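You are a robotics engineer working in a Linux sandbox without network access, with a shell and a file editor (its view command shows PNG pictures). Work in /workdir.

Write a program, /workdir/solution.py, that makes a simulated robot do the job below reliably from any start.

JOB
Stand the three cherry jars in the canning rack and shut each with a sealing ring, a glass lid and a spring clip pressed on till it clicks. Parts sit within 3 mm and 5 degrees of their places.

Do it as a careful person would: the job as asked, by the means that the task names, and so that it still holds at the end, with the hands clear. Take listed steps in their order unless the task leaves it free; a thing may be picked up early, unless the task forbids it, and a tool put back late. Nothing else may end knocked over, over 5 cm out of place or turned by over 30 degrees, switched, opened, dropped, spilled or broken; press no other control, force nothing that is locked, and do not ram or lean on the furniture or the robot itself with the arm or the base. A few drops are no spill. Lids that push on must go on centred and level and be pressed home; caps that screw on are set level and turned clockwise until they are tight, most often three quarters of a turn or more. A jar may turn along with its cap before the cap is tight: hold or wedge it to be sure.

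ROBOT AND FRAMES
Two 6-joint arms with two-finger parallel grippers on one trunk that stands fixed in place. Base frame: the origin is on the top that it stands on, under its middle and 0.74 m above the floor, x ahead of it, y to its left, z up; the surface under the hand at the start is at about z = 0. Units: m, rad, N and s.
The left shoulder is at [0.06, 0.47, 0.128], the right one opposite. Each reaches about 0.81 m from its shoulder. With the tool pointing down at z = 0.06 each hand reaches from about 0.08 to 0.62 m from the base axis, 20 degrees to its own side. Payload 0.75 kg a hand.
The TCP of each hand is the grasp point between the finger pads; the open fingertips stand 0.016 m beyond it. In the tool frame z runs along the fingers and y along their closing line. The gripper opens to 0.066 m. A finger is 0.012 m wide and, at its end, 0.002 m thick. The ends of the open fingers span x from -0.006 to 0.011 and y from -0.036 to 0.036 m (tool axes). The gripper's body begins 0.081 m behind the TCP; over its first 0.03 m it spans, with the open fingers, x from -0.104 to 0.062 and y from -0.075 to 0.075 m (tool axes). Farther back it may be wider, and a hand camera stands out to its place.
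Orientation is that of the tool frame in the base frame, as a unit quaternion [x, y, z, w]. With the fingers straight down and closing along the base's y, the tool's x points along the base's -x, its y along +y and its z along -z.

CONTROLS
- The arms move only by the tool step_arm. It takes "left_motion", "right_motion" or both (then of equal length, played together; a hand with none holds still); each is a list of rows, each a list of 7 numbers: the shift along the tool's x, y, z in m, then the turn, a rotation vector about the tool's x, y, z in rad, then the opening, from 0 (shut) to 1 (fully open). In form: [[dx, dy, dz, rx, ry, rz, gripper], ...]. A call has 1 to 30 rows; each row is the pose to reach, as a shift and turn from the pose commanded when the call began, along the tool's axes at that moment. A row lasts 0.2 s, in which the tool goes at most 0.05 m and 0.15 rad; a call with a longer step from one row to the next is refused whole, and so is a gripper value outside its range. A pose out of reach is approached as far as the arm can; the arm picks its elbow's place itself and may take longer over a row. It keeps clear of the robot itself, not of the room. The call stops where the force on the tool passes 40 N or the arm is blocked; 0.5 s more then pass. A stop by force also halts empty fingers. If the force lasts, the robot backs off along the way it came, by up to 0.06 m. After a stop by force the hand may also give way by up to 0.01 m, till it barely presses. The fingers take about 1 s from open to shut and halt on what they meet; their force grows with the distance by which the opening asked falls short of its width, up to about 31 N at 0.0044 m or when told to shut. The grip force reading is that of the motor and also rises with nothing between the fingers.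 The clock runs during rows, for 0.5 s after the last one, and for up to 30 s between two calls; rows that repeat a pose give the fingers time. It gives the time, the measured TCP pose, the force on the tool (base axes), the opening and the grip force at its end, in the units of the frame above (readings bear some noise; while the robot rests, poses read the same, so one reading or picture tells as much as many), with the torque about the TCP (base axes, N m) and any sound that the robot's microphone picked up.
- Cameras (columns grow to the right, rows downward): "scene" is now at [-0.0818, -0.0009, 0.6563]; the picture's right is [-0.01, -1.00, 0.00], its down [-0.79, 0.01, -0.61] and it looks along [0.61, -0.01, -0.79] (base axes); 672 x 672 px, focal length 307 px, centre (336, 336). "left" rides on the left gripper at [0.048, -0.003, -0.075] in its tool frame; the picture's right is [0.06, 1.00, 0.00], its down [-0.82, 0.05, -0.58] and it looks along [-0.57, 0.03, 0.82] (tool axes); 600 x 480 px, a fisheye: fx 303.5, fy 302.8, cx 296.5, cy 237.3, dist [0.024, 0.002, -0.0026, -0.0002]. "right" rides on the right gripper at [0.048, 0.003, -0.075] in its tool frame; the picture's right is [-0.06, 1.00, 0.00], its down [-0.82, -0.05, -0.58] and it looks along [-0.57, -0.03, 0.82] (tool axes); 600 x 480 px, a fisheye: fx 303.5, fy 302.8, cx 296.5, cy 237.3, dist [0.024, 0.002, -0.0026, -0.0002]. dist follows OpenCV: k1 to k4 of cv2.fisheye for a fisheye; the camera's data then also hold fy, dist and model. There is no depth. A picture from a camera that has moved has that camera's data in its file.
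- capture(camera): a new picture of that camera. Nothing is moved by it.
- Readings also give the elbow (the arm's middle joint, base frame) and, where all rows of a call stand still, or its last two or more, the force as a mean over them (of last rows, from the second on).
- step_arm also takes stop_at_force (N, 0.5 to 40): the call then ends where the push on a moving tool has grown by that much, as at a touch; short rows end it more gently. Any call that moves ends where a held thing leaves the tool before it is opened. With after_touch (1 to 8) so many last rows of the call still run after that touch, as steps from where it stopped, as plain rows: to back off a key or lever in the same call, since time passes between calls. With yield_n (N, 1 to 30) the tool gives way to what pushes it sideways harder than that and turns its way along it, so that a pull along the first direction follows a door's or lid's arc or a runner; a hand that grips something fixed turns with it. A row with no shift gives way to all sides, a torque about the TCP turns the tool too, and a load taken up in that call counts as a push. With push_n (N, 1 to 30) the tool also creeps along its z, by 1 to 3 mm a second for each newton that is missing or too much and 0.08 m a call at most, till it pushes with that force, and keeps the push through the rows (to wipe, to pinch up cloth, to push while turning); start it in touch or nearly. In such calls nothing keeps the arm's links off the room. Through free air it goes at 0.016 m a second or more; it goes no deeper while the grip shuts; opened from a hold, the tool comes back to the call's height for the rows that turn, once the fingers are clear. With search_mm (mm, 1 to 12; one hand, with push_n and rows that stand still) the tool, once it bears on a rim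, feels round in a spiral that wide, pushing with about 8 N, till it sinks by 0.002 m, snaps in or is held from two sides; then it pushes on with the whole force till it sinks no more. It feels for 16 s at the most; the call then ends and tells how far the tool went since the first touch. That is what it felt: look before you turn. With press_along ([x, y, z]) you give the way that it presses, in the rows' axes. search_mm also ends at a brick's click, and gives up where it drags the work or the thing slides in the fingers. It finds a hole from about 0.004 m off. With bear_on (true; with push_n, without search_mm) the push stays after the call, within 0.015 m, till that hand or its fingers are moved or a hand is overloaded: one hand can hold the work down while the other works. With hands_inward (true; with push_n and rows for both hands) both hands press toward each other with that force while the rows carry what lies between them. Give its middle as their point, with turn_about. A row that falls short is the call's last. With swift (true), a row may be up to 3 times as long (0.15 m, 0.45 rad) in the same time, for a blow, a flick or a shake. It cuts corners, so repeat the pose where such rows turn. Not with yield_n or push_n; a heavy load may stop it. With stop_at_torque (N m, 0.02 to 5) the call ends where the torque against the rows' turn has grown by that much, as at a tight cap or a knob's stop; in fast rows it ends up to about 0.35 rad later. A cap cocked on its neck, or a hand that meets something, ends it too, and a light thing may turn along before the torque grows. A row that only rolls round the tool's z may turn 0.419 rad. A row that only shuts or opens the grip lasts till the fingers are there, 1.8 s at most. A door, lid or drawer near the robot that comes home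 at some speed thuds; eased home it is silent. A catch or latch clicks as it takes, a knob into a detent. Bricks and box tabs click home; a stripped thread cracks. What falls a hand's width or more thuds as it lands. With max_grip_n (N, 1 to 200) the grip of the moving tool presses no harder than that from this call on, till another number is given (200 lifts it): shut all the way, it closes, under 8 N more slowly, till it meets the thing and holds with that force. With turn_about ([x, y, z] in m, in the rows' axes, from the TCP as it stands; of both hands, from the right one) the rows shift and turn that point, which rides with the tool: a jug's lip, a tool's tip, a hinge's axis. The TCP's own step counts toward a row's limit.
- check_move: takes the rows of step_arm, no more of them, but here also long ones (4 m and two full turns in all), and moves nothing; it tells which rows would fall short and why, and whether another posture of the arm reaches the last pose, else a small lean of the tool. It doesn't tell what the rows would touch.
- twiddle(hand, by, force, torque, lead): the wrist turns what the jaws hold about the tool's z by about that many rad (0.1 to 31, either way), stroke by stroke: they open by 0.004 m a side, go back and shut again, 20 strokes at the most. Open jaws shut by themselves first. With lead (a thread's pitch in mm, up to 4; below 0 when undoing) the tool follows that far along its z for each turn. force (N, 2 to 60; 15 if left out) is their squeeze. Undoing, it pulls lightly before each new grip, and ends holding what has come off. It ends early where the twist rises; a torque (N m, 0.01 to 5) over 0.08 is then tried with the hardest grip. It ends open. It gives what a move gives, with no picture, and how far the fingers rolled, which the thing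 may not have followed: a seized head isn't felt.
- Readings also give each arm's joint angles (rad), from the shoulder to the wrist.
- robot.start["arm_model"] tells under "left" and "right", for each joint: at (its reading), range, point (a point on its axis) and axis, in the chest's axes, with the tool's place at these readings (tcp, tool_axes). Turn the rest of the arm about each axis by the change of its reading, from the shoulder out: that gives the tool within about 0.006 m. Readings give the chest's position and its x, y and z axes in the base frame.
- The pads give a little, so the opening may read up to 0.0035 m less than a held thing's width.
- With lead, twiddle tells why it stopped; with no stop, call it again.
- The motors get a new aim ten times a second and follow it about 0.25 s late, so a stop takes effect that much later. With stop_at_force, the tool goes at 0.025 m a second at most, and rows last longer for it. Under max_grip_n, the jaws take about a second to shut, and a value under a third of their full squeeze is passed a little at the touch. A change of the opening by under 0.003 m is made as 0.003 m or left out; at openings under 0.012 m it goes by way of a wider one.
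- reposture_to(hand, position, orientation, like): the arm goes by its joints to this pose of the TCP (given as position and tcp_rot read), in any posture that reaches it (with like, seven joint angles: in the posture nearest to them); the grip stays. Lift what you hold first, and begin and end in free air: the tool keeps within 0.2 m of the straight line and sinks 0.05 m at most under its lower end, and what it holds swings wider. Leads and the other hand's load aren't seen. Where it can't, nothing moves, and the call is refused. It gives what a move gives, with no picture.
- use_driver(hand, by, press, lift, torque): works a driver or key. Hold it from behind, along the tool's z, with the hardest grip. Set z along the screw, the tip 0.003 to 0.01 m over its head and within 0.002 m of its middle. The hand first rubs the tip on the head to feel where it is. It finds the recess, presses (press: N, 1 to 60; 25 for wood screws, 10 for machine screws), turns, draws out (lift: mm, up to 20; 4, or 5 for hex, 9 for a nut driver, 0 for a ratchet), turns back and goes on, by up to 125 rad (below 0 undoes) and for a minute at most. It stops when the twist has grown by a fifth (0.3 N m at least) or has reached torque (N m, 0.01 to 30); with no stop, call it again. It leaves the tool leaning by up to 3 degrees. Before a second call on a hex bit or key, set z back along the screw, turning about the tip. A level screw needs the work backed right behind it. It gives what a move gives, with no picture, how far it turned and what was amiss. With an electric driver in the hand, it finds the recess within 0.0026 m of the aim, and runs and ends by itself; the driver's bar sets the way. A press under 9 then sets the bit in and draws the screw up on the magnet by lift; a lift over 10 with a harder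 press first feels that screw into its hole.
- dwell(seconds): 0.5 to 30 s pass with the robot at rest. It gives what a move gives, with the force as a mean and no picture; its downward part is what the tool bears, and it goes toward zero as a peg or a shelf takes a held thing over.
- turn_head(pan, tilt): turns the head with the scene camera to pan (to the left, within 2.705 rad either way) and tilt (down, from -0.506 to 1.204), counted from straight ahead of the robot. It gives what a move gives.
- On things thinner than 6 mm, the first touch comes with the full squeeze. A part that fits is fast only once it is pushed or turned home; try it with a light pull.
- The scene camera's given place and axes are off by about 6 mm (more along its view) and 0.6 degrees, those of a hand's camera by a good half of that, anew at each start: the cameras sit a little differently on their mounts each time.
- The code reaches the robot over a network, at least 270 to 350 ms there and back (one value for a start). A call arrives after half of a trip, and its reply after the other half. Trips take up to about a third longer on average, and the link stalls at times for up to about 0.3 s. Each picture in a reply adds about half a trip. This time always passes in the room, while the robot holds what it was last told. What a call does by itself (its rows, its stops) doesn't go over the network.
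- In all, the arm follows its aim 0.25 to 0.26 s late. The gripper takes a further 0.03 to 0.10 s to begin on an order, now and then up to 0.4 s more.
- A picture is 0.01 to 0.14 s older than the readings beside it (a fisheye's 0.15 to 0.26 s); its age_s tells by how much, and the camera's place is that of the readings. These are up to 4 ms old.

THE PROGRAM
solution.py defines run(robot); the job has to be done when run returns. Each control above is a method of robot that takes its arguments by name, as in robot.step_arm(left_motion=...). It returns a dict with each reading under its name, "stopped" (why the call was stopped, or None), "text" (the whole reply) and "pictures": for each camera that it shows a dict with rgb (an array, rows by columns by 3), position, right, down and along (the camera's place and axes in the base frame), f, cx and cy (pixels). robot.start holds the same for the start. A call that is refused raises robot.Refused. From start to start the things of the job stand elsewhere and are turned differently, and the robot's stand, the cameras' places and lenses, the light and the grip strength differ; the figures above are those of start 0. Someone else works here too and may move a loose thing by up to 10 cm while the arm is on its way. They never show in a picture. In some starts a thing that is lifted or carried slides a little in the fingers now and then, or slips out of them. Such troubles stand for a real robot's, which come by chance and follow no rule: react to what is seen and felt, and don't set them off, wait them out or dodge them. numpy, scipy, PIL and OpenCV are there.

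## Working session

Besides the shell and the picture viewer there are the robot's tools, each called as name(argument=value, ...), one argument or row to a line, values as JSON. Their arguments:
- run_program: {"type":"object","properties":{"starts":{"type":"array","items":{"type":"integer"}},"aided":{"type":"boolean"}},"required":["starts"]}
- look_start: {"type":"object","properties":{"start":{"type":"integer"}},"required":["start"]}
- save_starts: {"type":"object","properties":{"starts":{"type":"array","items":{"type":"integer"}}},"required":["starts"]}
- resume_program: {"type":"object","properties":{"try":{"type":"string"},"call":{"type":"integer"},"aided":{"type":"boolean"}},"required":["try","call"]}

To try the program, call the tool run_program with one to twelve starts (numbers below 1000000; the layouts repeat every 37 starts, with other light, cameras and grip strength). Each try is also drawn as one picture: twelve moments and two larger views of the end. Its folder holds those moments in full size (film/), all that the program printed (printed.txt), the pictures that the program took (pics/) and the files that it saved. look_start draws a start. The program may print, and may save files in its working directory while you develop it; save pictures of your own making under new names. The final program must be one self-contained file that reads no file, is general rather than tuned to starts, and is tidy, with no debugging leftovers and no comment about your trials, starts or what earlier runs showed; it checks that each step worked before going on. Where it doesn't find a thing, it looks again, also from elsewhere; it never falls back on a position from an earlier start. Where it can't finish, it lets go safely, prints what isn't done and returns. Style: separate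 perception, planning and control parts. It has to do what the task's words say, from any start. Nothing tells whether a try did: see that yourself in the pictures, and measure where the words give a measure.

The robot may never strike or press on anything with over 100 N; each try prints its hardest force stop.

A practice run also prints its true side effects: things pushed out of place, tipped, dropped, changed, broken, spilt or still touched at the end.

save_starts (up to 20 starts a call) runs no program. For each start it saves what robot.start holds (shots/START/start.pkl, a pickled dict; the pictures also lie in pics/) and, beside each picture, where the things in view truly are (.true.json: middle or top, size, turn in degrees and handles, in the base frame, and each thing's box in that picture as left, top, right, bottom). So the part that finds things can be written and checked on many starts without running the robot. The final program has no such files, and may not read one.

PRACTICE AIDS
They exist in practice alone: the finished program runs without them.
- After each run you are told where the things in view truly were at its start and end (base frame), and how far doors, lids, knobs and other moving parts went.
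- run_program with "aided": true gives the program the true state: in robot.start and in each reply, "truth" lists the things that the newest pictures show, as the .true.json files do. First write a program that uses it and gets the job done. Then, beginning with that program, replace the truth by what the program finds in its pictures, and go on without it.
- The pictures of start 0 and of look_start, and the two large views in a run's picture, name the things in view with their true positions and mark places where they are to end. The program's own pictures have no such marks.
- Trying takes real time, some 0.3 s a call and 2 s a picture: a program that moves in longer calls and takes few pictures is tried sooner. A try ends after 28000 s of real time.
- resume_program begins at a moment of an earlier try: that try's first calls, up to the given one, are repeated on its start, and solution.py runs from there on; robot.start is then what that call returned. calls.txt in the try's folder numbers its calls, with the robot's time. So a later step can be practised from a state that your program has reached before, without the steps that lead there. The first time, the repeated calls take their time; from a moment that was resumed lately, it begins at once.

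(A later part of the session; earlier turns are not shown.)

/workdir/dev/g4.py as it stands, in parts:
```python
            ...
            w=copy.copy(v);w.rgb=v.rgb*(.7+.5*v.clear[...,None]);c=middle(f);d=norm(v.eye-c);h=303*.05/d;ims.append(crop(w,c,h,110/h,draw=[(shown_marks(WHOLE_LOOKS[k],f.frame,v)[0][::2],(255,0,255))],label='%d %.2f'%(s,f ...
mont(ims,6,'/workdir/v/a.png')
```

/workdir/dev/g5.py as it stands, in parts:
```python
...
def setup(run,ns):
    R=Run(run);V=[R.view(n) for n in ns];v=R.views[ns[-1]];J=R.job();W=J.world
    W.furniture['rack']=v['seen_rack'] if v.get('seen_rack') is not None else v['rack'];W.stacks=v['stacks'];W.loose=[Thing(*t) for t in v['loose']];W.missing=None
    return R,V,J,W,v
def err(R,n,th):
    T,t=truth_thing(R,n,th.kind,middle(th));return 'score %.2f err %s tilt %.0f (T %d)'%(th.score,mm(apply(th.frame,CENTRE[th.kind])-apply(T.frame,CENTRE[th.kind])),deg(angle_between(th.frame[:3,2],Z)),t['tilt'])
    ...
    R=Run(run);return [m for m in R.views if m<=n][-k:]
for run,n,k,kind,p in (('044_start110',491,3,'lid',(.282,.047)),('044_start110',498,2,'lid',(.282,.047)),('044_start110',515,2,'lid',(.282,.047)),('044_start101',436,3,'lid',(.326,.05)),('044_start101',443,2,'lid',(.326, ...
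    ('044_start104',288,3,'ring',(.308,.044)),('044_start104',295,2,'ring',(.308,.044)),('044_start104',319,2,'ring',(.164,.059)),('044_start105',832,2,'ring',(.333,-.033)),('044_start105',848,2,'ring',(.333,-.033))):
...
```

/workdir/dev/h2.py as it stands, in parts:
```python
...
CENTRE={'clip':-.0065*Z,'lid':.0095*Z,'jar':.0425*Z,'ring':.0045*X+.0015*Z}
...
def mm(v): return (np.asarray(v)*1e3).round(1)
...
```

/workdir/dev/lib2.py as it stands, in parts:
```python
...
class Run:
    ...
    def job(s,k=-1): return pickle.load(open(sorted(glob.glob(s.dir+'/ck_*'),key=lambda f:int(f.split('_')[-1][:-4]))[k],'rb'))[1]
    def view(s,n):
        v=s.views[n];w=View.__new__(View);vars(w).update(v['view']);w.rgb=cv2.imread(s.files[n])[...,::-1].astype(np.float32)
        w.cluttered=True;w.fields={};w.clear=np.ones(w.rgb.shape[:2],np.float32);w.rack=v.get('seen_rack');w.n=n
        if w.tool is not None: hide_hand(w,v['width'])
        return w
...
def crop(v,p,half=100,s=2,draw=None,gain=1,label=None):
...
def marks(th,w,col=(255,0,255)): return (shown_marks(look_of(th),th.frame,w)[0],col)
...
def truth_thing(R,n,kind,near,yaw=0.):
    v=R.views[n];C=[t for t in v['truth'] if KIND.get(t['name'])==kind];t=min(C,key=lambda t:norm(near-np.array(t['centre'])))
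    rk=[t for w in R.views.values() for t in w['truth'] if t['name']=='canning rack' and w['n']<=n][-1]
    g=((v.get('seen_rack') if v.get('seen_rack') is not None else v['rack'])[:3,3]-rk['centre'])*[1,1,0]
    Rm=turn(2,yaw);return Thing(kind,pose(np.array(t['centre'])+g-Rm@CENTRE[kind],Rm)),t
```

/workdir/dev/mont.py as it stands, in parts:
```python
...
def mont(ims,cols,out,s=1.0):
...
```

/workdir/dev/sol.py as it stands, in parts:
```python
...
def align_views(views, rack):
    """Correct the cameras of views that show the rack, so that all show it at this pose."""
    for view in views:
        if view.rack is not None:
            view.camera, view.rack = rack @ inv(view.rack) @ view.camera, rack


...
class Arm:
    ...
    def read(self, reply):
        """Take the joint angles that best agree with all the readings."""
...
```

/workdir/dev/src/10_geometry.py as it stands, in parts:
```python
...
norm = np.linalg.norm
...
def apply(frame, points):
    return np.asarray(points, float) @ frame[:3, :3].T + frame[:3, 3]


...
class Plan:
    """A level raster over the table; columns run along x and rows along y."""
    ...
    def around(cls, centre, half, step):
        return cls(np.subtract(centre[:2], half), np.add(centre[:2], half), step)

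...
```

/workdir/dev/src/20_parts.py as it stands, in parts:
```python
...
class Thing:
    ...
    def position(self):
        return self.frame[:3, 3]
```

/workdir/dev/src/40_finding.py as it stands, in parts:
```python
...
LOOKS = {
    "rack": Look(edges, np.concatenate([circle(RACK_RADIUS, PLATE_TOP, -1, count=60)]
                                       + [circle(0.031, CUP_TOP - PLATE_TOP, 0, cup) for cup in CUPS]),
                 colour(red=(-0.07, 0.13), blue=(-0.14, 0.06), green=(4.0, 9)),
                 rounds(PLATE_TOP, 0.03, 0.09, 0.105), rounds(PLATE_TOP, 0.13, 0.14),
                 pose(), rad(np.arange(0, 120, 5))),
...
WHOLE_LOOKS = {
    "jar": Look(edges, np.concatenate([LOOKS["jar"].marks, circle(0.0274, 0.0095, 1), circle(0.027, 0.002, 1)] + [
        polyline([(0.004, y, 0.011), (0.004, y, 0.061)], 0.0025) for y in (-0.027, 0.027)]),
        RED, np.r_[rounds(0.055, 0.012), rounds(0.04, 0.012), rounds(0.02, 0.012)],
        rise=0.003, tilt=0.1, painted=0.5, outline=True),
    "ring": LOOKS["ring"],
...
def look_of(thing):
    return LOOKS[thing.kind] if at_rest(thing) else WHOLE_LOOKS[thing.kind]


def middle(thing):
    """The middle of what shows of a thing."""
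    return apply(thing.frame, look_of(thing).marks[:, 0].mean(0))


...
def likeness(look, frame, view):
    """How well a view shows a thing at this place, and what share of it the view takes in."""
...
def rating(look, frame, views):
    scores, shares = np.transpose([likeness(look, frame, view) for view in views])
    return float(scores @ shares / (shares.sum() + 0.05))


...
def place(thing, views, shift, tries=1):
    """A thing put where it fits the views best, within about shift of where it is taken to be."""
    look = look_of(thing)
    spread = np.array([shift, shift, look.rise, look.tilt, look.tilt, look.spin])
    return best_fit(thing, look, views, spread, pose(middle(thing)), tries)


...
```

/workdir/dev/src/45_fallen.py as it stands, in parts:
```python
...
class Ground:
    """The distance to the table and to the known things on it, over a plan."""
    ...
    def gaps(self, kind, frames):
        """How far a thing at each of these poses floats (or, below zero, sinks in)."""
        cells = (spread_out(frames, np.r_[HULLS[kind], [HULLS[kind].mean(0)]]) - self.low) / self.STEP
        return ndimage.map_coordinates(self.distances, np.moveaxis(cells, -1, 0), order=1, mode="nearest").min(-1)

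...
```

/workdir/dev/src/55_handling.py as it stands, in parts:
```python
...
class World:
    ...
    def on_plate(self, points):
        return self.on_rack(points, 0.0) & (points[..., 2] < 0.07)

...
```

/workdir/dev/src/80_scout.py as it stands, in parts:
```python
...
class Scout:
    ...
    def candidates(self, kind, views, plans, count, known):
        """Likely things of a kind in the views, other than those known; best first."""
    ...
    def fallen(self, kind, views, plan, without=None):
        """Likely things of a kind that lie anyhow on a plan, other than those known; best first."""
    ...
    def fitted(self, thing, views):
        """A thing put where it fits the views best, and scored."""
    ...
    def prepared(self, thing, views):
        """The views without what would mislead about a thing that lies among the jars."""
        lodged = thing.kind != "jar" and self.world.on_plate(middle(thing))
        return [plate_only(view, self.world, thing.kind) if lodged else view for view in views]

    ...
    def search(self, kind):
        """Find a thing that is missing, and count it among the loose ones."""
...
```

```bash
cd /workdir/dev; cat h2.py | cut -c1-200; cat x32.py
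```

```text
# ---- dev harness 2
import pickle, time, traceback, sys, functools
np.set_printoptions(precision=1,suppress=True,linewidth=200)
deg=np.degrees
KIND={'open cherry jar':'jar','sealing ring':'ring','glass lid':'lid','spring clip':'clip'}
CENTRE={'clip':-.0065*Z,'lid':.0095*Z,'jar':.0425*Z,'ring':.0045*X+.0015*Z}
class Spy:
    def __init__(s,robot):
        s._r=robot; s.start=robot.start; s.Refused=robot.Refused; s.log=[]; s.truth=robot.start.get('truth') or []; s.n=0; s.clock=0; s.rack=None; s.last={}
    def __getattr__(s,k):
        if k.startswith('__'): raise AttributeError(k)
        def call(**kw):
            if s.n>CAP: raise SystemExit
            cut=k=='step_arm' and inject(kw)
            d=getattr(s._r,k)(**kw); s.n+=1
            if cut: d=dict(d,stopped='injected: the held thing left the tool')
            s.n+=0; s.clock=d.get('clock',s.clock)
            if k=='capture':
                s.truth=d.get('truth') or []
                for t in s.truth:
                    if t['name']=='canning rack': s.rack=t
            else:
                s.log.append((s.n,k,kw,{a:b for a,b in d.items() if a not in('truth','pictures','text')}))
                if d.get('heard') or d.get('stopped'): T('!!',k,d.get('heard'),d.get('stopped'))
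            return d
        return call
TR=open('trace.txt','w');VIEWS=[];EVENTS=[];JOB=None
def T(*a): print('%4d %4.0fs'%(SPY.n,SPY.clock),*a,file=TR,flush=True)
def mm(v): return (np.asarray(v)*1e3).round(1)
def gauge():
    if SPY.rack is None or 'rack' not in JOB.world.furniture: return 0*X
    return (JOB.world.rack[:3,3]-SPY.rack['centre'])*[1,1,0]
def versus(thing,truth=None):
    c=apply(thing.frame,CENTRE[thing.kind]);C=[t for t in (truth or SPY.truth) if KIND.get(t['name'])==thing.kind]
    s='at %s tilt %.0f'%(mm(c).round(),deg(np.arccos(min(1,np.abs(thing.frame[2,:3]).max()))))
    if not C: return s
    t=min(C,key=lambda t:norm(c-t['centre']));return s+' err %s T(tilt %d z %s)'%(mm(c-t['centre']-gauge()),t['tilt'],mm(t['foot_top_z']))
def wrap_method(cls,name,after=None,before=None):
    f=getattr(cls,name)
    @functools.wraps(f)
    def g(*a,**k):
        if before: before(*a,**k)
        r=f(*a,**k)
        if after: after(r,*a,**k)
        return r
    setattr(cls,name,g)
def stack(): return [f.name for f in traceback.extract_stack() if f.name not in('g','<lambda>','stack','keep_view','look','look_at','<listcomp>')][-3:]
def keep_view(v,side,arm=None):
    v.n=SPY.n;loads={a.side:(a.load.thing.kind,a.tool@a.load.hold,a.tool) for a in JOB.cell.arms.values() if a.load}
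    VIEWS.append(dict(n=SPY.n,side=side,tag=stack(),truth=SPY.truth,view={k:x for k,x in vars(v).items() if k not in('rgb','clear','fields')},
        q=arm and arm.q,width=arm and arm.width,loads=loads,rack=JOB.world.furniture.get('rack'),loose=[(t.kind,t.frame) for t in JOB.world.loose],stacks=[dict(s) for s in JOB.world.stacks]))
wrap_method(Arm,'look',lambda v,arm:keep_view(v,arm.side,arm))
wrap_method(Workcell,'overview',lambda v,c:keep_view(v,'scene'))
def after_look(v,cell,arm,target):
    VIEWS[-1].update(target=target,seen_rack=v.rack)
    if norm((target-cell.world.rack[:3,3])[:2])<RACK_RADIUS+.03:
        T('   rack',arm.side[0],stack()[-1],'none' if v.rack is None else '%s yaw %.1f'%(mm(v.rack[:3,3]),deg(bearing(v.rack[:,0]))))
wrap_method(Workcell,'look',after_look)
wrap_method(Calibration,'add',lambda r,c,side,*a:T('cal',side,'%.2f'%r) if r>.5 or len(c.sightings)%7==0 else 0)
def after_explore(r,s):
    allt={}
    for v in VIEWS:
        for t in v['truth']: allt[t['name'],tuple(t['centre'])]=t
    T('gauge',mm(gauge()),{k:mm(f[:2,3]).round() for k,f in s.world.furniture.items()})
    for th in s.world.loose: T('  found',th.kind,'%.2f'%th.score,versus(th,list(allt.values())))
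wrap_method(Scout,'explore',after_explore)
wrap_method(Scout,'inspect',lambda r,s,th,side:T('inspect',th.kind,side[0],r and len(r),'%.2f'%th.score,versus(th)))
wrap_method(Scout,'search',lambda r,s,kind:T('FOUND',versus(r)),before=lambda s,kind:T('SEARCH',kind,s.world.missing and mm(s.world.missing.position)));wrap_method(Scout,'survey',before=lambda s,spots
wrap_method(Scout,'find_rack',before=lambda s,arm:T('FIND RACK'))
def lean(F,g): return deg(angle_between((F@g.tool)[:3,2],-Z))
wrap_method(Job,'advance',before=lambda j,k,c:T('=====',k,'cup',c))
wrap_method(Job,'pick',lambda r,j,arm,th,m,v:T('picked w %.1f'%(arm.width*1e3),'hold',mm(arm.load.hold[:3,3]-inv(m.grasp.tool)[:3,3])),
    before=lambda j,arm,th,m,v:T('move',m.side,'g%d'%GRASPS[th.kind].index(m.grasp),'final' if m.final else 'stage %s'%mm(m.goal[:2,3]),'cost %.2f lean %.0f/%.0f'%(m.cost,lean(m.source,m.grasp),lean(m
wrap_method(Arm,'trim',lambda r,a,*x:T('   trim',mm(r)))
wrap_method(Arm,'lower',lambda r,a,goal,point,*x,**k:T('   lower',mm(a.miss(goal,point))))
_pu=place_under_ring
def place_under_ring(j,v):
    r=_pu(j,v);T('   jar under %.2f'%r.score,mm(r.position-j.position));return r
wrap_method(Arm,'grip',lambda r,a,w,*x:T('   shut w %.1f'%(a.width*1e3)) if w==0 else 0)
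wrap_method(Arm,'press',lambda r,a,f:T('   press',f,'tip',mm(apply(a.tool,TIP)),SPY.log[-1][3][a.side+'_wrist_force']))
_ph=place_held
def place_held(th,views,tool):
    view=views[0];r=_ph(th,views,tool);d=inv(tool)@r.frame@inv(th.frame)@tool
    T('   held %.2f'%r.score,'shift',mm(apply(d,TIP)-TIP),'rot',deg(to_rotvec(d)).round(1),versus(r,[v for v in VIEWS if v['n']==view.n][0]['truth']));return r
def after_seat(r,j,arm,th,cup):
    off=inv(j.world.seat(th.kind,cup))@th.frame
    T('SEATED' if r else 'NOT SEATED',th.kind,'%.2f'%rating(look_of(th),th.frame,[LASTV[-1]]),'off',mm(off[:3,3]),versus(th))
LASTV=[];wrap_method(Arm,'look',lambda v,arm:LASTV.__setitem__(slice(None),[v]))
wrap_method(Scout,'sits',after_seat)
wrap_method(Job,'press',lambda r,j,p,f:T('PRESSED',p.kind,mm(r),j.clicked))
wrap_method(Job,'__init__',lambda r,j,robot:globals().__setitem__('JOB',j))
def on_trouble(self,*a): Exception.__init__(self,*a);T('TROUBLE',*a,stack()[:2])
Trouble.__init__=on_trouble
class _P(pickle.Pickler):
    def reducer_override(s,o):
        if isinstance(o,type) and globals().get(o.__name__) is o and o.__module__==__name__: return (eval,('__import__("sys")._cls["%s"]'%o.__name__,))
        if isinstance(o,Spy): return (dict,())
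        return NotImplemented
sys._cls=globals()
def checkpoint(name):
    with open(f'ck_{name}.pkl','wb') as f: _P(f).dump((SPY.n,JOB))
wrap_method(Job,'advance',before=lambda j,k,c:checkpoint('%s%d_%d'%(k,c,SPY.n)))
_run=run
def run(robot):
    global SPY
    SPY=Spy(robot); t=time.time()
    try: (globals().get('experiment') or _run)(SPY)
    except SystemExit: print('CAPPED');T('CAPPED')
    except Exception: traceback.print_exc(file=sys.stdout);traceback.print_exc(file=TR)
    finally:
        pickle.dump(dict(log=SPY.log,views=VIEWS),open('log.pkl','wb'))
        T('calls',SPY.n,'pics',len(VIEWS),'real',round(time.time()-t),'cpu',round(time.process_time()))
def resume(robot,run,n):
    import glob
    global JOB
    d='/workdir/runs/'+run;f=max((f for f in glob.glob(d+'/ck_*') if int(f.split('_')[-1][:-4])<=n),key=lambda f:int(f.split('_')[-1][:-4]))
    JOB=J=pickle.load(open(f,'rb'))[1];J.cell.link.robot=robot;robot.n=n
    log=pickle.load(open(d+'/log.pkl','rb'))['log']
    for a in J.cell.arms.values():
        s=a.side
        for m,k,kw,rep in log:
            if m>n: break
            if k=='reposture_to' and kw['hand']==s: a.aim=pose(kw['position'],Rotation.from_quat(kw['orientation']).as_matrix())
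            if k=='step_arm' and s+'_motion' in kw: r=kw[s+'_motion'][-1];a.aim=a.aim@small_pose(np.array(r[:6]));a.opening=r[6]*FULL_OPENING
        a.read(robot.start)
    J.cell.parked=set()
    return J
def truth_near(kind,p): return min((t for t in SPY.truth if KIND.get(t['name'])==kind),key=lambda t:norm(p-np.array(t['centre'])),default=None)

def carried(path,p,start,goal):
    if p.bare<len(p.points):
        tools=p.model.tool(path);low=(tools[:,2,:3]@p.points[p.bare:].T).min(1)+tools[:,2,3]
        T('   carry len %.0f'%(norm(np.diff(tools[:,:3,3],axis=0),axis=1).sum()*1e3),'z',mm(low[np.linspace(0,len(low)-1,7).astype(int)]).round().astype(int))
wrap_method(Planner,'route',carried)

CAP=1150
DROP=dict(armed=False,row=None,arm=None)
def rng():
    if 'rng' not in DROP: DROP['rng']=np.random.default_rng(int(SPY.start['pictures']['scene']['rgb'].sum())%2**31)
    return DROP['rng']
def arm_drop(arm,corners,pace=.04):
    if DROP['armed'] and arm.load is not None:
        n=len(arm.timed(np.asarray(corners),pace));DROP.update(armed=False,arm=arm,row=min(n-1,int(rng().uniform(.1,1.2)*n)));T('   will drop at row',DROP['row'],'of',n)
wrap_method(Arm,'travel',before=arm_drop)
def inject(kw):
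    if DROP['row'] is None: return False
    arm=DROP['arm'];key=arm.side+'_motion';rows=kw[key];k=DROP['row']
    if k>=len(rows): DROP['row']-=len(rows);return False
    k=min(k,26);rows=[list(r) for r in (rows+[rows[-1]]*3)[:k+3]];arm.opening=min(FULL_OPENING,arm.width+.012)
    for r in rows[k+1:]: r[6]=arm.opening/FULL_OPENING
    kw[key]=rows;DROP['row']=None;return True
def tell_bugs(cls,name):
    f=getattr(cls,name)
    @functools.wraps(f)
    def g(*a,**k):
        try: return f(*a,**k)
        except Trouble: raise
        except Exception: T('BUG');traceback.print_exc(file=TR);traceback.print_exc(file=sys.stdout);raise
    setattr(cls,name,g)
for _c,_n in((Job,'advance'),(Job,'let_go'),(Scout,'explore')): tell_bugs(_c,_n)
wrap_method(Job,'dislodge',before=lambda j,th:(T('===== DISLODGE',th.kind,mm(inv(j.world.rack)[:3,:3]@(middle(th)-j.world.rack[:3,3])).round(),[len(s) for s in j.world.stacks],versus(th)),checkpoint('
tell_bugs(Job,'dislodge')
_fl=find_lodged
def find_lodged(kind,views,*a):
    r=_fl(kind,views,*a);T('  lodged?',kind,['s%.0f'%deg(angle_between(v.eye-middle(r[0]),Z)) for v in views] if r else '',*['| %.2f %s'%(t.score,versus(t)[:48]) for t in r[:2]]);return r
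CAP=1900
SEEN=Counter();PLANNED={}
def lodge(j,arm,cup,move):
    r=rng();k=arm.load.thing.kind
    if not PLANNED:
        for kk in r.permutation(['ring','lid','clip'])[:2]: PLANNED[kk]=int(r.integers(3))
    if k not in PLANNED or sum(k in s for s in j.world.stacks)<PLANNED[k] or SEEN[k]: return
    for _ in range(300):
        p=np.r_[r.uniform(-.07,.07,2),0]
        if norm(p)>.07 or norm((CUPS-p)[:,:2],axis=1).min()<.051: continue
        goal=move.goal.copy();goal[:2,3]=apply(j.world.rack,p)[:2]
        q=arm.model.joints(shifted(goal,HEADROOM[k]*Z)@inv(arm.load.hold));pl=j.cell.planner(arm)
        if np.isfinite(q).all() and pl.allowed(q) and pl.clearance(q)[0]>.004: break
    else: return
    j.carry(arm,goal,HEADROOM[k]);SEEN[k]+=1;arm.grip(min(FULL_OPENING,arm.width+.012));raise Trouble('injected drop at %s'%mm(p[:2]).round())
wrap_method(Job,'seat',before=lodge)
```

```bash
cd /workdir/dev; export OMP_NUM_THREADS=1; cat > g6.py <<'E'
src=open('/workdir/dev/g5.py').read();exec(src[:src.index('for run,n,k')])
R,V,J,W,v=setup('045_start113',[472,475]);th=min([t for t in W.loose if t.kind=='lid'],key=lambda t:norm(t.position[:2]-(.489,-.176)))
print(err(R,475,th),th.guessed)
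S=J.scout;align_views(V,W.rack)
o=S.fitted(th,V);print('fitted',err(R,475,o),mm(o.position))
plan=Plan.around(middle(th),.04,.001)
for g in S.fallen('lid',V,plan,th)[:2]:
    f=S.fitted(g,V);print('fallen',err(R,475,g),'->',err(R,475,f),mm(f.position),'gap',mm(Ground(W,plan,th).gaps('lid',f.frame[None])))
for g in S.candidates('lid',V,[plan]*2,1,[])[:1]:
    f=S.fitted(g,V);print('cand',err(R,475,g),'->',err(R,475,f),mm(f.position))
T,t=truth_thing(R,475,'lid',th.position);print('truth',rating(LOOKS['lid'],T.frame,V),rating(WHOLE_LOOKS['lid'],T.frame,V), err(R,475,place(T,V,.001)))
E
python3 g6.py; cd ..; grep -h "inspect lid" runs/04[0-5]_*/trace.txt | grep "T(tilt 0 z \[ *[08]\. *[12][97]\.\]" | awk '{print $7}' | sort | uniq -c | head -30
```

```text
score 0.00 err [-6.8 63.5 -1.4] tilt 4 (T 0) False
fitted score 0.03 err [-5.5 64.2  0.7] tilt 16 (T 0) [ 481.  -114.     1.5]
fallen score 0.28 err [2.1 1.3 7.2] tilt 166 (T 0) -> score 0.35 err [0.6 0.4 8.9] tilt 169 (T 0) [ 487.5 -176.2   28.2] gap [4.1]
truth 0.41098132769635404 0.3703463936983836 score 0.46 err [ 0.3  0.5 -0.2] tilt 1 (T 0)
      1 0.32
      1 0.34
      1 0.35
      1 0.37
      2 0.38
      2 0.42
      2 0.43
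      1 0.44
      5 0.45
      3 0.46
      4 0.47
      3 0.48
      3 0.49
      1 0.50
      3 0.51
      4 0.52
      7 0.53
      5 0.54
      2 0.55
      2 0.56
      6 0.57
      5 0.58
      5 0.59
      1 0.60
      5 0.62
      6 0.63
      5 0.64
      5 0.65
      3 0.66
      3 0.67
```

```bash
cd /workdir; cat runs/045_start118/printed.txt | uniq -c | head -50; grep -n -E "DISLODGE|injected|FOUND|lodged" runs/045_start118/trace.txt | cut -c1-200 | head -50
```

```text
      1 ring for cup 3: injected drop at [ -0. -62.]
      1 ring for cup 3: it has fallen
      1 ring for cup 3: it does not sit as it should
      1 clip for cup 3: the left arm was stopped: stopped in row 22 (left hand): the held thing left the tool; the commanded pose is now the measured one
      1 clip for cup 3: it has fallen
      1 clip among the jars: it is not where it was seen
      2 clip among the jars: the fingers did not close on it as they should
      1 clip among the jars: there is no way to move it
      1 clip among the jars: the fingers did not close on it as they should
      3 clip among the jars: it has moved
      1 clip among the jars: there is no way to move it
      1 clip among the jars: it is not where it was seen
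      1 clip among the jars: the fingers did not close on it as they should
      2 clip among the jars: it has moved
      1 clip among the jars: it is not where it was seen
      1 clip among the jars: the fingers did not close on it as they should
      1 clip for cup 1: the fingers did not close on it as they should
      1 clip for cup 1: it is not where it was seen
      1 clip for cup 1: injected drop at [-51.  24.]
      1 clip for cup 1: a pose is out of the left arm's reach
      1 All three jars are in the rack and shut.
74: 216  485s TROUBLE injected drop at [ -0. -62.] ['bring', 'lodge']
84: 237  522s   lodged? ring ['s35', 's20', 's34'] | 0.75 at [366. -96.  33.] tilt 34 err [ 0.9 -0.2  0.1] | 0.23 at [389. -72.  32.] tilt 11 err [23.9 24.1 -1.5]
86: 237  522s FOUND at [366. -96.  33.] tilt 34 err [ 0.8 -0.1 -0.1] T(tilt 54 z [ 5. 61.])
87: 237  522s ===== DISLODGE ring [-39. -75.  33.] [1, 1, 1] at [366. -96.  33.] tilt 34 err [ 0.8 -0.1 -0.1] T(tilt 54 z [ 5. 61.])
265: 590 1315s FOUND at [166. 156.   8.] tilt 0 err [-2.3 -2.3  0.6] T(tilt 90 z [ 0. 14.])
356: 764 1731s   lodged? clip ['s40', 's54', 's19'] | 0.24 at [ 378. -102.   50.] tilt 36 err [ 45.1 -37.4  | 0.23 at [389.  52.  46.] tilt 18 err [-40.2  69.1 -52
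360: 773 1756s   lodged? clip ['s51', 's51', 's54'] | 0.38 at [ 344. -120.   35.] tilt 42 err [ 10.2 -55.5  | 0.34 at [ 375. -109.   32.] tilt 33 err [ 41.3 -44.7 
362: 773 1756s FOUND at [ 343. -117.   34.] tilt 42 err [  9.8 -53.4 -64.8] T(tilt 0 z [ 78. 119.])
363: 773 1756s ===== DISLODGE clip [-74. -81.  35.] [3, 4, 4] at [ 343. -117.   34.] tilt 42 err [  9.8 -53.4 -64.8] T(tilt 0 z [ 78. 119.])
366: 779 1802s   lodged? clip ['s59', 's59'] | 0.25 at [ 320. -113.   42.] tilt 17 err [-13.  -49.   | 0.23 at [ 354. -105.   22.] tilt 41 err [ 20.9 -40.8 
368: 782 1818s   lodged? clip ['s58', 's58', 's48'] | 0.25 at [ 333. -106.   31.] tilt 40 err [ -0.  -42.8  | 0.19 at [ 301. -107.   37.] tilt 35 err [-32.2 -43.9 
379: 801 1891s   lodged? clip ['s39', 's52', 's19'] | 0.28 at [ 375. -101.   47.] tilt 29 err [ 41.4 -37.2  | 0.27 at [381.  43.  38.] tilt 9 err [-48.2  60.5 -60.
383: 810 1924s   lodged? clip ['s53', 's44', 's42'] | 0.33 at [ 351. -109.   28.] tilt 42 err [ 17.5 -44.9  | 0.23 at [ 373. -112.   34.] tilt 32 err [ 39.8 -48.3 
385: 810 1924s FOUND at [ 345. -107.   26.] tilt 42 err [ 12.  -42.8 -72.5] T(tilt 0 z [ 78. 119.])
386: 810 1924s ===== DISLODGE clip [-67. -72.  27.] [3, 4, 4] at [ 345. -107.   26.] tilt 42 err [ 12.  -42.8 -72.5] T(tilt 0 z [ 78. 119.])
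396: 827 1996s ===== DISLODGE clip [-71. -68.  23.] [3, 4, 4] at [ 341. -106.   24.] tilt 45 err [  7.3 -41.9 -75.1] T(tilt 0 z [ 78. 119.])
399: 834 2016s   lodged? clip ['s48', 's62'] | 0.37 at [ 373. -110.   41.] tilt 45 err [ 39.7 -46.6  | 0.15 at [368. -88.  30.] tilt 50 err [ 34.8 -24.1 -69
407: 845 2062s ===== DISLODGE clip [-43. -89.  40.] [3, 4, 4] at [ 372. -107.   39.] tilt 44 err [ 39.2 -42.8 -59.9] T(tilt 0 z [ 78. 119.])
410: 852 2086s   lodged? clip ['s62', 's62'] | 0.32 at [388. -89.  31.] tilt 31 err [ 55.  -24.8 -67 | 0.30 at [363. -99.  45.] tilt 31 err [ 29.8 -34.7 -53
413: 852 2086s ===== DISLODGE clip [-15. -82.  31.] [3, 4, 4] at [387. -90.  32.] tilt 31 err [ 53.7 -25.6 -66.9] T(tilt 0 z [ 78. 119.])
416: 858 2111s   lodged? clip ['s12', 's28'] | 0.22 at [381. -60.  50.] tilt 28 err [ 47.9   4.2 -48 | 0.19 at [ 388. -101.   48.] tilt 33 err [ 54.3 -36.6 
424: 868 2157s ===== DISLODGE clip [-18. -40.  44.] [3, 4, 4] at [373. -58.  41.] tilt 34 err [ 39.9   5.8 -57.8] T(tilt 0 z [ 78. 119.])
427: 874 2176s   lodged? clip ['s55', 's54'] | 0.41 at [403. -94.  49.] tilt 43 err [ 68.9 -29.2 -49 | 0.28 at [388. -64.  40.] tilt 22 err [ 54.3   1.  -59
432: 878 2207s ===== DISLODGE clip [ -8. -93.  53.] [3, 4, 4] at [404. -94.  51.] tilt 44 err [ 71.3 -30.4 -47.8] T(tilt 0 z [ 78. 119.])
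435: 885 2228s   lodged? clip ['s37', 's34'] | 0.31 at [ 383. -115.   44.] tilt 38 err [ 50.  -51.   | 0.27 at [ 360. -103.   26.] tilt 31 err [ 26.3 -39.3 
440: 890 2256s ===== DISLODGE clip [-37. -95.  44.] [3, 4, 4] at [ 380. -113.   40.] tilt 35 err [ 46.6 -49.2 -58.8] T(tilt 0 z [ 78. 119.])
443: 897 2266s   lodged? clip ['s28', 's20'] | 0.32 at [ 344. -105.   42.] tilt 32 err [ 10.7 -40.7  | 0.21 at [418. -77.  42.] tilt 36 err [-11.4 -59.8 -56
448: 901 2297s ===== DISLODGE clip [-62. -69.  32.] [3, 4, 4] at [ 348. -102.   35.] tilt 41 err [ 13.7 -38.6 -64.3] T(tilt 0 z [ 78. 119.])
451: 908 2319s   lodged? clip ['s57', 's59'] | 0.38 at [ 378. -109.   30.] tilt 30 err [ 44.8 -44.9  | 0.32 at [ 353. -126.   38.] tilt 36 err [ 20.3 -62.2 
454: 908 2319s ===== DISLODGE clip [-38. -87.  29.] [3, 4, 4] at [ 378. -108.   29.] tilt 29 err [ 44.9 -44.1 -70. ] T(tilt 0 z [ 78. 119.])
457: 914 2345s   lodged? clip ['s23', 's17'] | 0.20 at [383. -69.  38.] tilt 17 err [ 49.7  -4.3 -61 | 0.19 at [ 372. -114.   39.] tilt 27 err [ 38.1 -49.4 
459: 917 2364s   lodged? clip ['s25', 's25', 's24'] | 0.22 at [ 365. -111.   43.] tilt 33 err [ 31.5 -47.   | 0.17 at [384. -68.  45.] tilt 38 err [ 50.7  -4.2 -54
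471: 936 2429s   lodged? clip ['s40', 's52', 's20'] | 0.27 at [ 374. -102.   46.] tilt 34 err [ 40.9 -38.1  | 0.26 at [392.  49.  44.] tilt 21 err [-37.7  65.7 -54
475: 945 2457s   lodged? clip ['s52', 's44', 's42'] | 0.37 at [ 350. -108.   27.] tilt 41 err [ 16.4 -44.5  | 0.22 at [ 371. -114.   36.] tilt 33 err [ 37.8 -49.8 
477: 945 2457s FOUND at [ 350. -107.   26.] tilt 41 err [ 16.6 -43.  -73.4] T(tilt 0 z [ 78. 119.])
478: 945 2457s ===== DISLODGE clip [-63. -74.  26.] [3, 4, 4] at [ 350. -107.   26.] tilt 41 err [ 16.6 -43.  -73.4] T(tilt 0 z [ 78. 119.])
488: 960 2519s ===== DISLODGE clip [-60. -73.  25.] [3, 4, 4] at [ 352. -102.   25.] tilt 45 err [ 19.1 -38.2 -74.4] T(tilt 0 z [ 78. 119.])
491: 967 2540s   lodged? clip ['s48', 's48'] | 0.36 at [ 346. -120.   37.] tilt 45 err [ 12.5 -56.5  | 0.26 at [ 376. -112.   38.] tilt 38 err [ 42.5 -47.8 
496: 971 2571s ===== DISLODGE clip [-73. -82.  36.] [3, 4, 4] at [ 344. -119.   36.] tilt 45 err [ 11.1 -54.7 -63. ] T(tilt 0 z [ 78. 119.])
499: 978 2592s   lodged? clip ['s64', 's65'] | 0.28 at [378. -96.  35.] tilt 30 err [ 44.5 -31.9 -63 | 0.27 at [ 330. -113.   41.] tilt 34 err [ -3.1 -48.8 
504: 982 2624s ===== DISLODGE clip [-32. -73.  34.] [3, 4, 4] at [376. -96.  35.] tilt 29 err [ 42.9 -31.  -63.6] T(tilt 0 z [ 78. 119.])
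507: 988 2641s   lodged? clip ['s41', 's23'] | 0.27 at [382. -60.  49.] tilt 12 err [ 48.5   4.5 -49 | 0.23 at [ 385. -104.   45.] tilt 42 err [ 51.7 -39.8 
509: 991 2660s   lodged? clip ['s39', 's20', 's39'] | 0.27 at [383. -59.  51.] tilt 18 err [ 50.    4.7 -47 | 0.26 at [ 386. -104.   47.] tilt 42 err [ 52.4 -40.  
520:1010 2718s   lodged? clip ['s41', 's56', 's57'] | 0.16 at [280.  30.  50.] tilt 27 err [-52.8  94.1 -49 | 0.15 at [314.   8.  48.] tilt 38 err [-18.9  71.7 -51
529:1028 2778s   lodged? clip ['s14', 's31', 's25'] | 0.19 at [440. -60.  43.] tilt 5 err [ 10.1 -43.1 -55. | 0.17 at [373. -96.  45.] tilt 17 err [ 39.4 -32.  -53
535:1037 2814s   lodged? clip ['s40', 's53', 's19'] | 0.24 at [ 376. -103.   46.] tilt 35 err [ 42.4 -38.9  | 0.22 at [388.  50.  51.] tilt 4 err [-41.2  67.  -48.
539:1046 2840s   lodged? clip ['s55', 's56', 's45'] | 0.39 at [ 367. -112.   35.] tilt 33 err [ 35.1 -48.4  | 0.30 at [383. -86.  32.] tilt 32 err [ 51.  -22.1 -66
541:1046 2840s FOUND at [ 366. -113.   36.] tilt 33 err [ 33.5 -49.1 -63. ] T(tilt 0 z [ 78. 119.])
542:1046 2840s ===== DISLODGE clip [-49. -85.  35.] [3, 4, 4] at [ 366. -113.   36.] tilt 33 err [ 33.5 -49.1 -63. ] T(tilt 0 z [ 78. 119.])
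545:1052 2876s   lodged? clip ['s29', 's31'] | 0.31 at [ 373. -124.   36.] tilt 33 err [ 40.2 -58.7  | 0.23 at [ 401. -110.   56.] tilt 5 err [ 67.7 -45.2 -
```

```bash
cd /workdir/dev; export OMP_NUM_THREADS=1; cat > g7.py <<'E'
src=open('/workdir/dev/g5.py').read();exec(src[:src.index('for run,n,k')])
import re
for d in sorted(glob.glob('/workdir/runs/045_*')):
    run=d.split('/')[-1];R=Run(run);J=R.job();W=J.world;ns=sorted(R.views);cnt=0
    for line in open(d+'/trace.txt'):
        m=re.match(r' *(\d+) +\d+s inspect (ring|lid|clip) [lr] (\d) ([\d.]+) at \[([^\]]*)\]',line)
        if not m: continue
        n,kind,k,sc=int(m[1]),m[2],int(m[3]),m[4];at=np.array(m[5].split(),float)/1e3
        later=[x for x in ns if x>n]
        if not later: continue
        v=R.views[n];W.furniture['rack']=v['seen_rack'] if v.get('seen_rack') is not None else v['rack'];W.stacks=v['stacks']
        if not W.on_plate(at): continue
        C=[Thing(*t) for t in R.views[later[0]]['loose'] if t[0]==kind]
        if not C: continue
        th=min(C,key=lambda t:norm(apply(t.frame,CENTRE[kind])-at))
        if norm(apply(th.frame,CENTRE[kind])-at)>.002: continue
        cnt+=1
        if cnt>14: break
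        V=[R.view(x) for x in ns if x<=n][-k:];align_views(V,W.rack);P=J.scout.prepared(th,V)
        L=np.array([likeness(look_of(th),th.frame,w) for w in P])
        e=re.search(r'err \[([^\]]*)\]',line);e=norm(np.array(e[1].split(),float)) if e else -1
        print(run[-3:],n,kind,sc,'err %3.0f'%e,'scores',' '.join('%.2f'%x for x in L[:,0]),'shares',' '.join('%.2f'%x for x in L[:,1]),'sum %.2f'%L[:,1].sum(),'ev %.2f'%(L[:,0]@L[:,1]))
E
python3 g7.py
```

```text
111 320 lid 0.43 err   1 scores 0.23 0.47 0.48 shares 0.25 0.75 0.68 sum 1.68 ev 0.74
111 378 lid 0.53 err   1 scores 0.53 0.56 shares 0.81 0.91 sum 1.73 ev 0.94
111 394 lid 0.54 err   1 scores 0.57 0.54 shares 0.81 0.91 sum 1.72 ev 0.96
111 516 ring 0.76 err   1 scores 0.78 0.81 0.51 shares 0.41 0.80 0.05 sum 1.27 ev 1.00
111 544 ring 0.79 err   1 scores 0.81 0.81 shares 0.84 0.85 sum 1.69 ev 1.37
112 405 lid 0.29 err  17 scores 0.31 0.32 0.24 shares 0.88 0.49 0.21 sum 1.57 ev 0.48
112 459 lid 0.39 err   5 scores 0.46 0.35 shares 0.82 0.88 sum 1.70 ev 0.69
112 465 lid 0.48 err   5 scores 0.46 0.52 shares 0.83 0.85 sum 1.68 ev 0.82
112 481 lid 0.47 err   6 scores 0.50 0.47 shares 0.87 0.84 sum 1.71 ev 0.83
112 913 clip 0.44 err   1 scores 0.45 0.48 0.43 shares 0.58 0.62 0.59 sum 1.79 ev 0.82
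112 986 clip 0.43 err   3 scores 0.41 0.48 shares 0.94 0.88 sum 1.82 ev 0.81
113 254 ring 0.74 err   1 scores 0.83 0.48 0.64 shares 0.80 0.09 0.14 sum 1.04 ev 0.80
113 261 ring 0.80 err   1 scores 0.83 0.83 shares 0.82 0.66 sum 1.47 ev 1.22
113 293 ring 0.77 err   1 scores 0.74 0.76 0.74 shares 0.68 0.72 0.69 sum 2.08 ev 1.56
113 299 ring 0.77 err   2 scores 0.80 0.79 shares 0.69 0.70 sum 1.39 ev 1.10
113 1044 clip 0.41 err   1 scores 0.48 0.38 0.40 shares 0.60 0.51 0.51 sum 1.62 ev 0.68
113 1101 clip 0.44 err   1 scores 0.45 0.46 shares 0.94 0.87 sum 1.80 ev 0.81
113 1123 clip 0.50 err   1 scores 0.51 0.52 shares 0.95 0.82 sum 1.78 ev 0.92
113 1201 clip 0.51 err   1 scores 0.51 0.53 shares 0.90 0.96 sum 1.86 ev 0.97
114 323 lid 0.38 err   2 scores 0.44 0.29 0.36 shares 0.69 0.11 0.51 sum 1.31 ev 0.52
114 330 lid 0.39 err   8 scores 0.43 0.39 shares 0.57 0.74 sum 1.31 ev 0.53
114 348 lid 0.40 err   7 scores 0.37 0.47 shares 0.59 0.57 sum 1.16 ev 0.48
114 802 clip 0.43 err   5 scores 0.42 0.43 0.47 shares 0.75 0.76 0.85 sum 2.36 ev 1.04
114 810 clip 0.33 err   9 scores 0.32 0.36 shares 0.73 0.85 sum 1.58 ev 0.54
114 827 clip 0.46 err  13 scores 0.38 0.55 shares 0.80 0.90 sum 1.71 ev 0.80
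114 845 clip 0.48 err  14 scores 0.52 0.47 shares 0.88 0.94 sum 1.82 ev 0.90
114 862 clip 0.49 err  13 scores 0.50 0.51 shares 0.92 0.83 sum 1.75 ev 0.88
114 881 clip 0.49 err  15 scores 0.51 0.50 shares 0.94 0.87 sum 1.81 ev 0.91
114 899 clip 0.42 err  14 scores 0.34 0.52 shares 0.85 0.93 sum 1.78 ev 0.77
114 917 clip 0.40 err  13 scores 0.34 0.47 shares 0.82 0.93 sum 1.74 ev 0.72
114 935 clip 0.42 err  11 scores 0.31 0.54 shares 0.84 0.93 sum 1.77 ev 0.77
114 954 clip 0.50 err  11 scores 0.53 0.50 shares 0.91 0.84 sum 1.76 ev 0.91
114 972 clip 0.51 err  15 scores 0.51 0.53 shares 0.94 0.86 sum 1.80 ev 0.94
115 453 lid 0.52 err   1 scores 0.55 0.52 0.54 shares 0.77 0.77 0.79 sum 2.33 ev 1.25
115 459 lid 0.51 err   1 scores 0.55 0.51 shares 0.80 0.76 sum 1.56 ev 0.83
115 772 clip 0.48 err   1 scores 0.49 0.48 0.51 shares 0.76 0.77 0.80 sum 2.33 ev 1.14
115 853 clip 0.43 err   2 scores 0.44 0.44 shares 0.86 0.81 sum 1.67 ev 0.74
116 379 lid 0.30 err   2 scores 0.29 0.32 0.33 shares 0.51 0.44 0.40 sum 1.35 ev 0.42
116 385 lid 0.32 err   8 scores 0.32 0.34 shares 0.58 0.64 sum 1.23 ev 0.40
116 781 clip 0.49 err  29 scores 0.56 0.56 0.37 shares 0.66 0.67 0.57 sum 1.90 ev 0.96
116 787 clip 0.48 err  32 scores 0.52 0.48 shares 0.62 0.45 sum 1.07 ev 0.54
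116 804 clip 0.44 err  26 scores 0.42 0.49 shares 0.51 0.62 sum 1.12 ev 0.52
116 822 clip 0.44 err  30 scores 0.52 0.39 shares 0.63 0.54 sum 1.17 ev 0.54
116 841 clip 0.45 err  32 scores 0.51 0.42 shares 0.57 0.51 sum 1.08 ev 0.51
116 858 clip 0.47 err  27 scores 0.47 0.52 shares 0.53 0.49 sum 1.02 ev 0.50
116 875 clip 0.44 err  25 scores 0.49 0.43 shares 0.64 0.54 sum 1.18 ev 0.55
116 893 clip 0.43 err  29 scores 0.51 0.38 shares 0.61 0.51 sum 1.12 ev 0.51
116 912 clip 0.43 err  31 scores 0.52 0.36 shares 0.63 0.50 sum 1.13 ev 0.50
116 931 clip 0.46 err  27 scores 0.42 0.53 shares 0.52 0.62 sum 1.15 ev 0.55
116 947 clip 0.44 err  28 scores 0.54 0.37 shares 0.61 0.51 sum 1.12 ev 0.52
116 964 clip 0.47 err  28 scores 0.49 0.48 shares 0.63 0.52 sum 1.14 ev 0.56
117 287 ring 0.72 err   1 scores 0.81 0.76 0.42 shares 0.40 0.60 0.08 sum 1.09 ev 0.82
117 338 ring 0.74 err   0 scores 0.80 0.74 shares 0.56 0.56 sum 1.12 ev 0.86
117 829 clip 0.39 err  19 scores 0.43 0.44 0.32 shares 0.93 0.92 0.87 sum 2.72 ev 1.09
117 835 clip 0.43 err  20 scores 0.45 0.43 shares 0.83 0.84 sum 1.67 ev 0.74
117 863 clip 0.42 err  18 scores 0.44 0.43 shares 0.80 0.79 sum 1.59 ev 0.69
117 926 clip 0.37 err   1 scores 0.44 0.23 shares 0.92 0.37 sum 1.29 ev 0.49
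117 932 clip 0.44 err   0 scores 0.42 0.47 shares 0.91 0.93 sum 1.83 ev 0.82
117 938 clip 0.43 err   1 scores 0.45 0.44 shares 0.93 0.89 sum 1.82 ev 0.81
117 944 clip 0.42 err   1 scores 0.42 0.44 shares 0.91 0.91 sum 1.82 ev 0.79
117 950 clip 0.43 err   1 scores 0.44 0.43 shares 0.92 0.91 sum 1.84 ev 0.80
117 956 clip 0.43 err   2 scores 0.44 0.45 shares 0.91 0.92 sum 1.83 ev 0.81
117 962 clip 0.43 err   1 scores 0.46 0.43 shares 0.92 0.91 sum 1.83 ev 0.81
117 968 clip 0.44 err   1 scores 0.48 0.43 shares 0.92 0.93 sum 1.85 ev 0.84
117 974 clip 0.43 err   2 scores 0.44 0.45 shares 0.91 0.91 sum 1.82 ev 0.81
118 237 ring 0.75 err   1 scores 0.77 0.79 0.74 shares 0.54 0.63 0.53 sum 1.69 ev 1.30
118 243 ring 0.72 err   1 scores 0.78 0.73 shares 0.54 0.54 sum 1.08 ev 0.81
118 773 clip 0.44 err  85 scores 0.47 0.46 0.42 shares 0.51 0.51 0.25 sum 1.26 ev 0.57
118 810 clip 0.39 err  85 scores 0.37 0.48 0.38 shares 0.34 0.39 0.53 sum 1.26 ev 0.52
118 816 clip 0.40 err  86 scores 0.39 0.48 shares 0.44 0.30 sum 0.74 ev 0.32
118 834 clip 0.36 err  84 scores 0.39 0.39 shares 0.42 0.17 sum 0.59 ev 0.23
118 852 clip 0.33 err  90 scores 0.48 0.24 shares 0.40 0.58 sum 0.99 ev 0.34
118 858 clip 0.32 err  69 scores 0.33 0.39 shares 0.53 0.17 sum 0.70 ev 0.24
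118 874 clip 0.43 err  90 scores 0.45 0.45 shares 0.41 0.40 sum 0.81 ev 0.37
118 885 clip 0.31 err  90 scores 0.22 0.44 shares 0.51 0.50 sum 1.01 ev 0.33
118 897 clip 0.32 err  76 scores 0.30 0.37 shares 0.58 0.51 sum 1.09 ev 0.36
118 908 clip 0.38 err  94 scores 0.35 0.42 shares 0.32 0.64 sum 0.96 ev 0.38
118 945 clip 0.40 err  87 scores 0.44 0.44 0.37 shares 0.42 0.48 0.57 sum 1.46 ev 0.61
118 951 clip 0.44 err  86 scores 0.46 0.47 shares 0.44 0.38 sum 0.82 ev 0.38
119 227 ring 0.68 err   0 scores 0.77 0.00 0.64 shares 0.78 0.01 0.69 sum 1.48 ev 1.05
119 256 ring 0.76 err   1 scores 0.83 0.76 shares 0.54 0.60 sum 1.14 ev 0.91
119 620 clip 0.43 err   2 scores 0.54 0.41 0.36 shares 0.66 0.61 0.61 sum 1.88 ev 0.82
119 626 clip 0.43 err   2 scores 0.50 0.39 shares 0.66 0.62 sum 1.28 ev 0.57
119 643 clip 0.43 err   2 scores 0.49 0.40 shares 0.63 0.62 sum 1.25 ev 0.56
119 660 clip 0.46 err   1 scores 0.53 0.43 shares 0.66 0.61 sum 1.27 ev 0.61
119 686 clip 0.46 err   1 scores 0.54 0.42 shares 0.66 0.59 sum 1.25 ev 0.60
119 1002 lid 0.34 err  24 scores 0.39 0.23 0.41 shares 0.59 0.59 0.58 sum 1.76 ev 0.61
119 1008 lid 0.31 err   6 scores 0.30 0.35 shares 0.33 0.44 sum 0.77 ev 0.25
119 1015 lid 0.31 err   7 scores 0.27 0.35 shares 0.35 0.63 sum 0.98 ev 0.31
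119 1021 lid 0.35 err   1 scores 0.37 0.39 shares 0.31 0.31 sum 0.62 ev 0.23
119 1028 ring 0.73 err   1 scores 0.77 0.78 shares 0.54 0.26 sum 0.80 ev 0.62
119 1076 lid 0.32 err   6 scores 0.34 0.33 shares 0.60 0.59 sum 1.19 ev 0.40
119 1082 lid 0.34 err   6 scores 0.36 0.35 shares 0.58 0.57 sum 1.15 ev 0.40
120 233 ring 0.75 err   2 scores 0.77 0.26 0.72 shares 0.82 0.02 0.36 sum 1.20 ev 0.90
120 240 ring 0.79 err   1 scores 0.81 0.82 shares 0.81 0.81 sum 1.62 ev 1.32
120 756 clip 0.47 err   1 scores 0.38 0.50 0.56 shares 0.82 0.96 0.91 sum 2.69 ev 1.30
120 832 clip 0.42 err   1 scores 0.49 0.39 shares 0.67 0.88 sum 1.55 ev 0.67
121 301 ring 0.77 err   1 scores 0.80 0.80 0.77 shares 0.75 0.75 0.68 sum 2.19 ev 1.73
121 307 ring 0.77 err   1 scores 0.80 0.80 shares 0.76 0.74 sum 1.50 ev 1.20
121 358 ring 0.78 err   1 scores 0.79 0.81 shares 0.75 0.77 sum 1.51 ev 1.21
121 782 clip 0.42 err   2 scores 0.47 0.43 0.38 shares 0.77 0.79 0.73 sum 2.29 ev 0.98
121 877 clip 0.48 err   1 scores 0.48 0.52 shares 0.80 0.83 sum 1.63 ev 0.81
122 298 ring 0.75 err   1 scores 0.71 0.80 0.79 shares 0.43 0.88 0.31 sum 1.62 ev 1.25
122 329 ring 0.74 err   0 scores 0.76 0.77 shares 0.90 0.90 sum 1.80 ev 1.37
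122 517 lid 0.44 err   5 scores 0.48 0.49 0.38 shares 0.83 0.85 0.73 sum 2.40 ev 1.09
122 523 lid 0.48 err   5 scores 0.52 0.47 shares 0.84 0.85 sum 1.69 ev 0.83
```

```bash
cd /workdir/dev; export OMP_NUM_THREADS=1; cat > g8.py <<'E'
src=open('/workdir/dev/g5.py').read();exec(src[:src.index('for run,n,k')])
import re
ims=[]
for run,n,k in [(a.split(':')[0],int(a.split(':')[1]),int(a.split(':')[2])) for a in sys.argv[2:]]:
    kind=sys.argv[1];R=Run('045_start'+run);J=R.job();W=J.world;ns=sorted(R.views)
    v=R.views[n];W.furniture['rack']=v['seen_rack'] if v.get('seen_rack') is not None else v['rack'];W.stacks=v['stacks']
    later=[x for x in ns if x>n]
    th=[t for t in (Thing(*t) for t in R.views[later[0]]['loose'] if t[0]==kind) if W.on_plate(middle(t))][0]
    V=[R.view(x) for x in ns if x<=n][-k:];align_views(V,W.rack);P=J.scout.prepared(th,V)
    for w,p in zip(V,P):
        ims.append(crop(w,middle(th),75,1.8,label='%s %d'%(run,w.n)))
        p.rgb=p.rgb*(.45+.55*p.clear[...,None]);ims.append(crop(p,middle(th),75,1.8,draw=[marks(th,p)]))
mont(ims,6,'/workdir/v/a.png')
E
python3 g8.py clip 118:773:3 118:810:3 116:781:3 114:862:2 114:802:1
```

```text
(no output)
```

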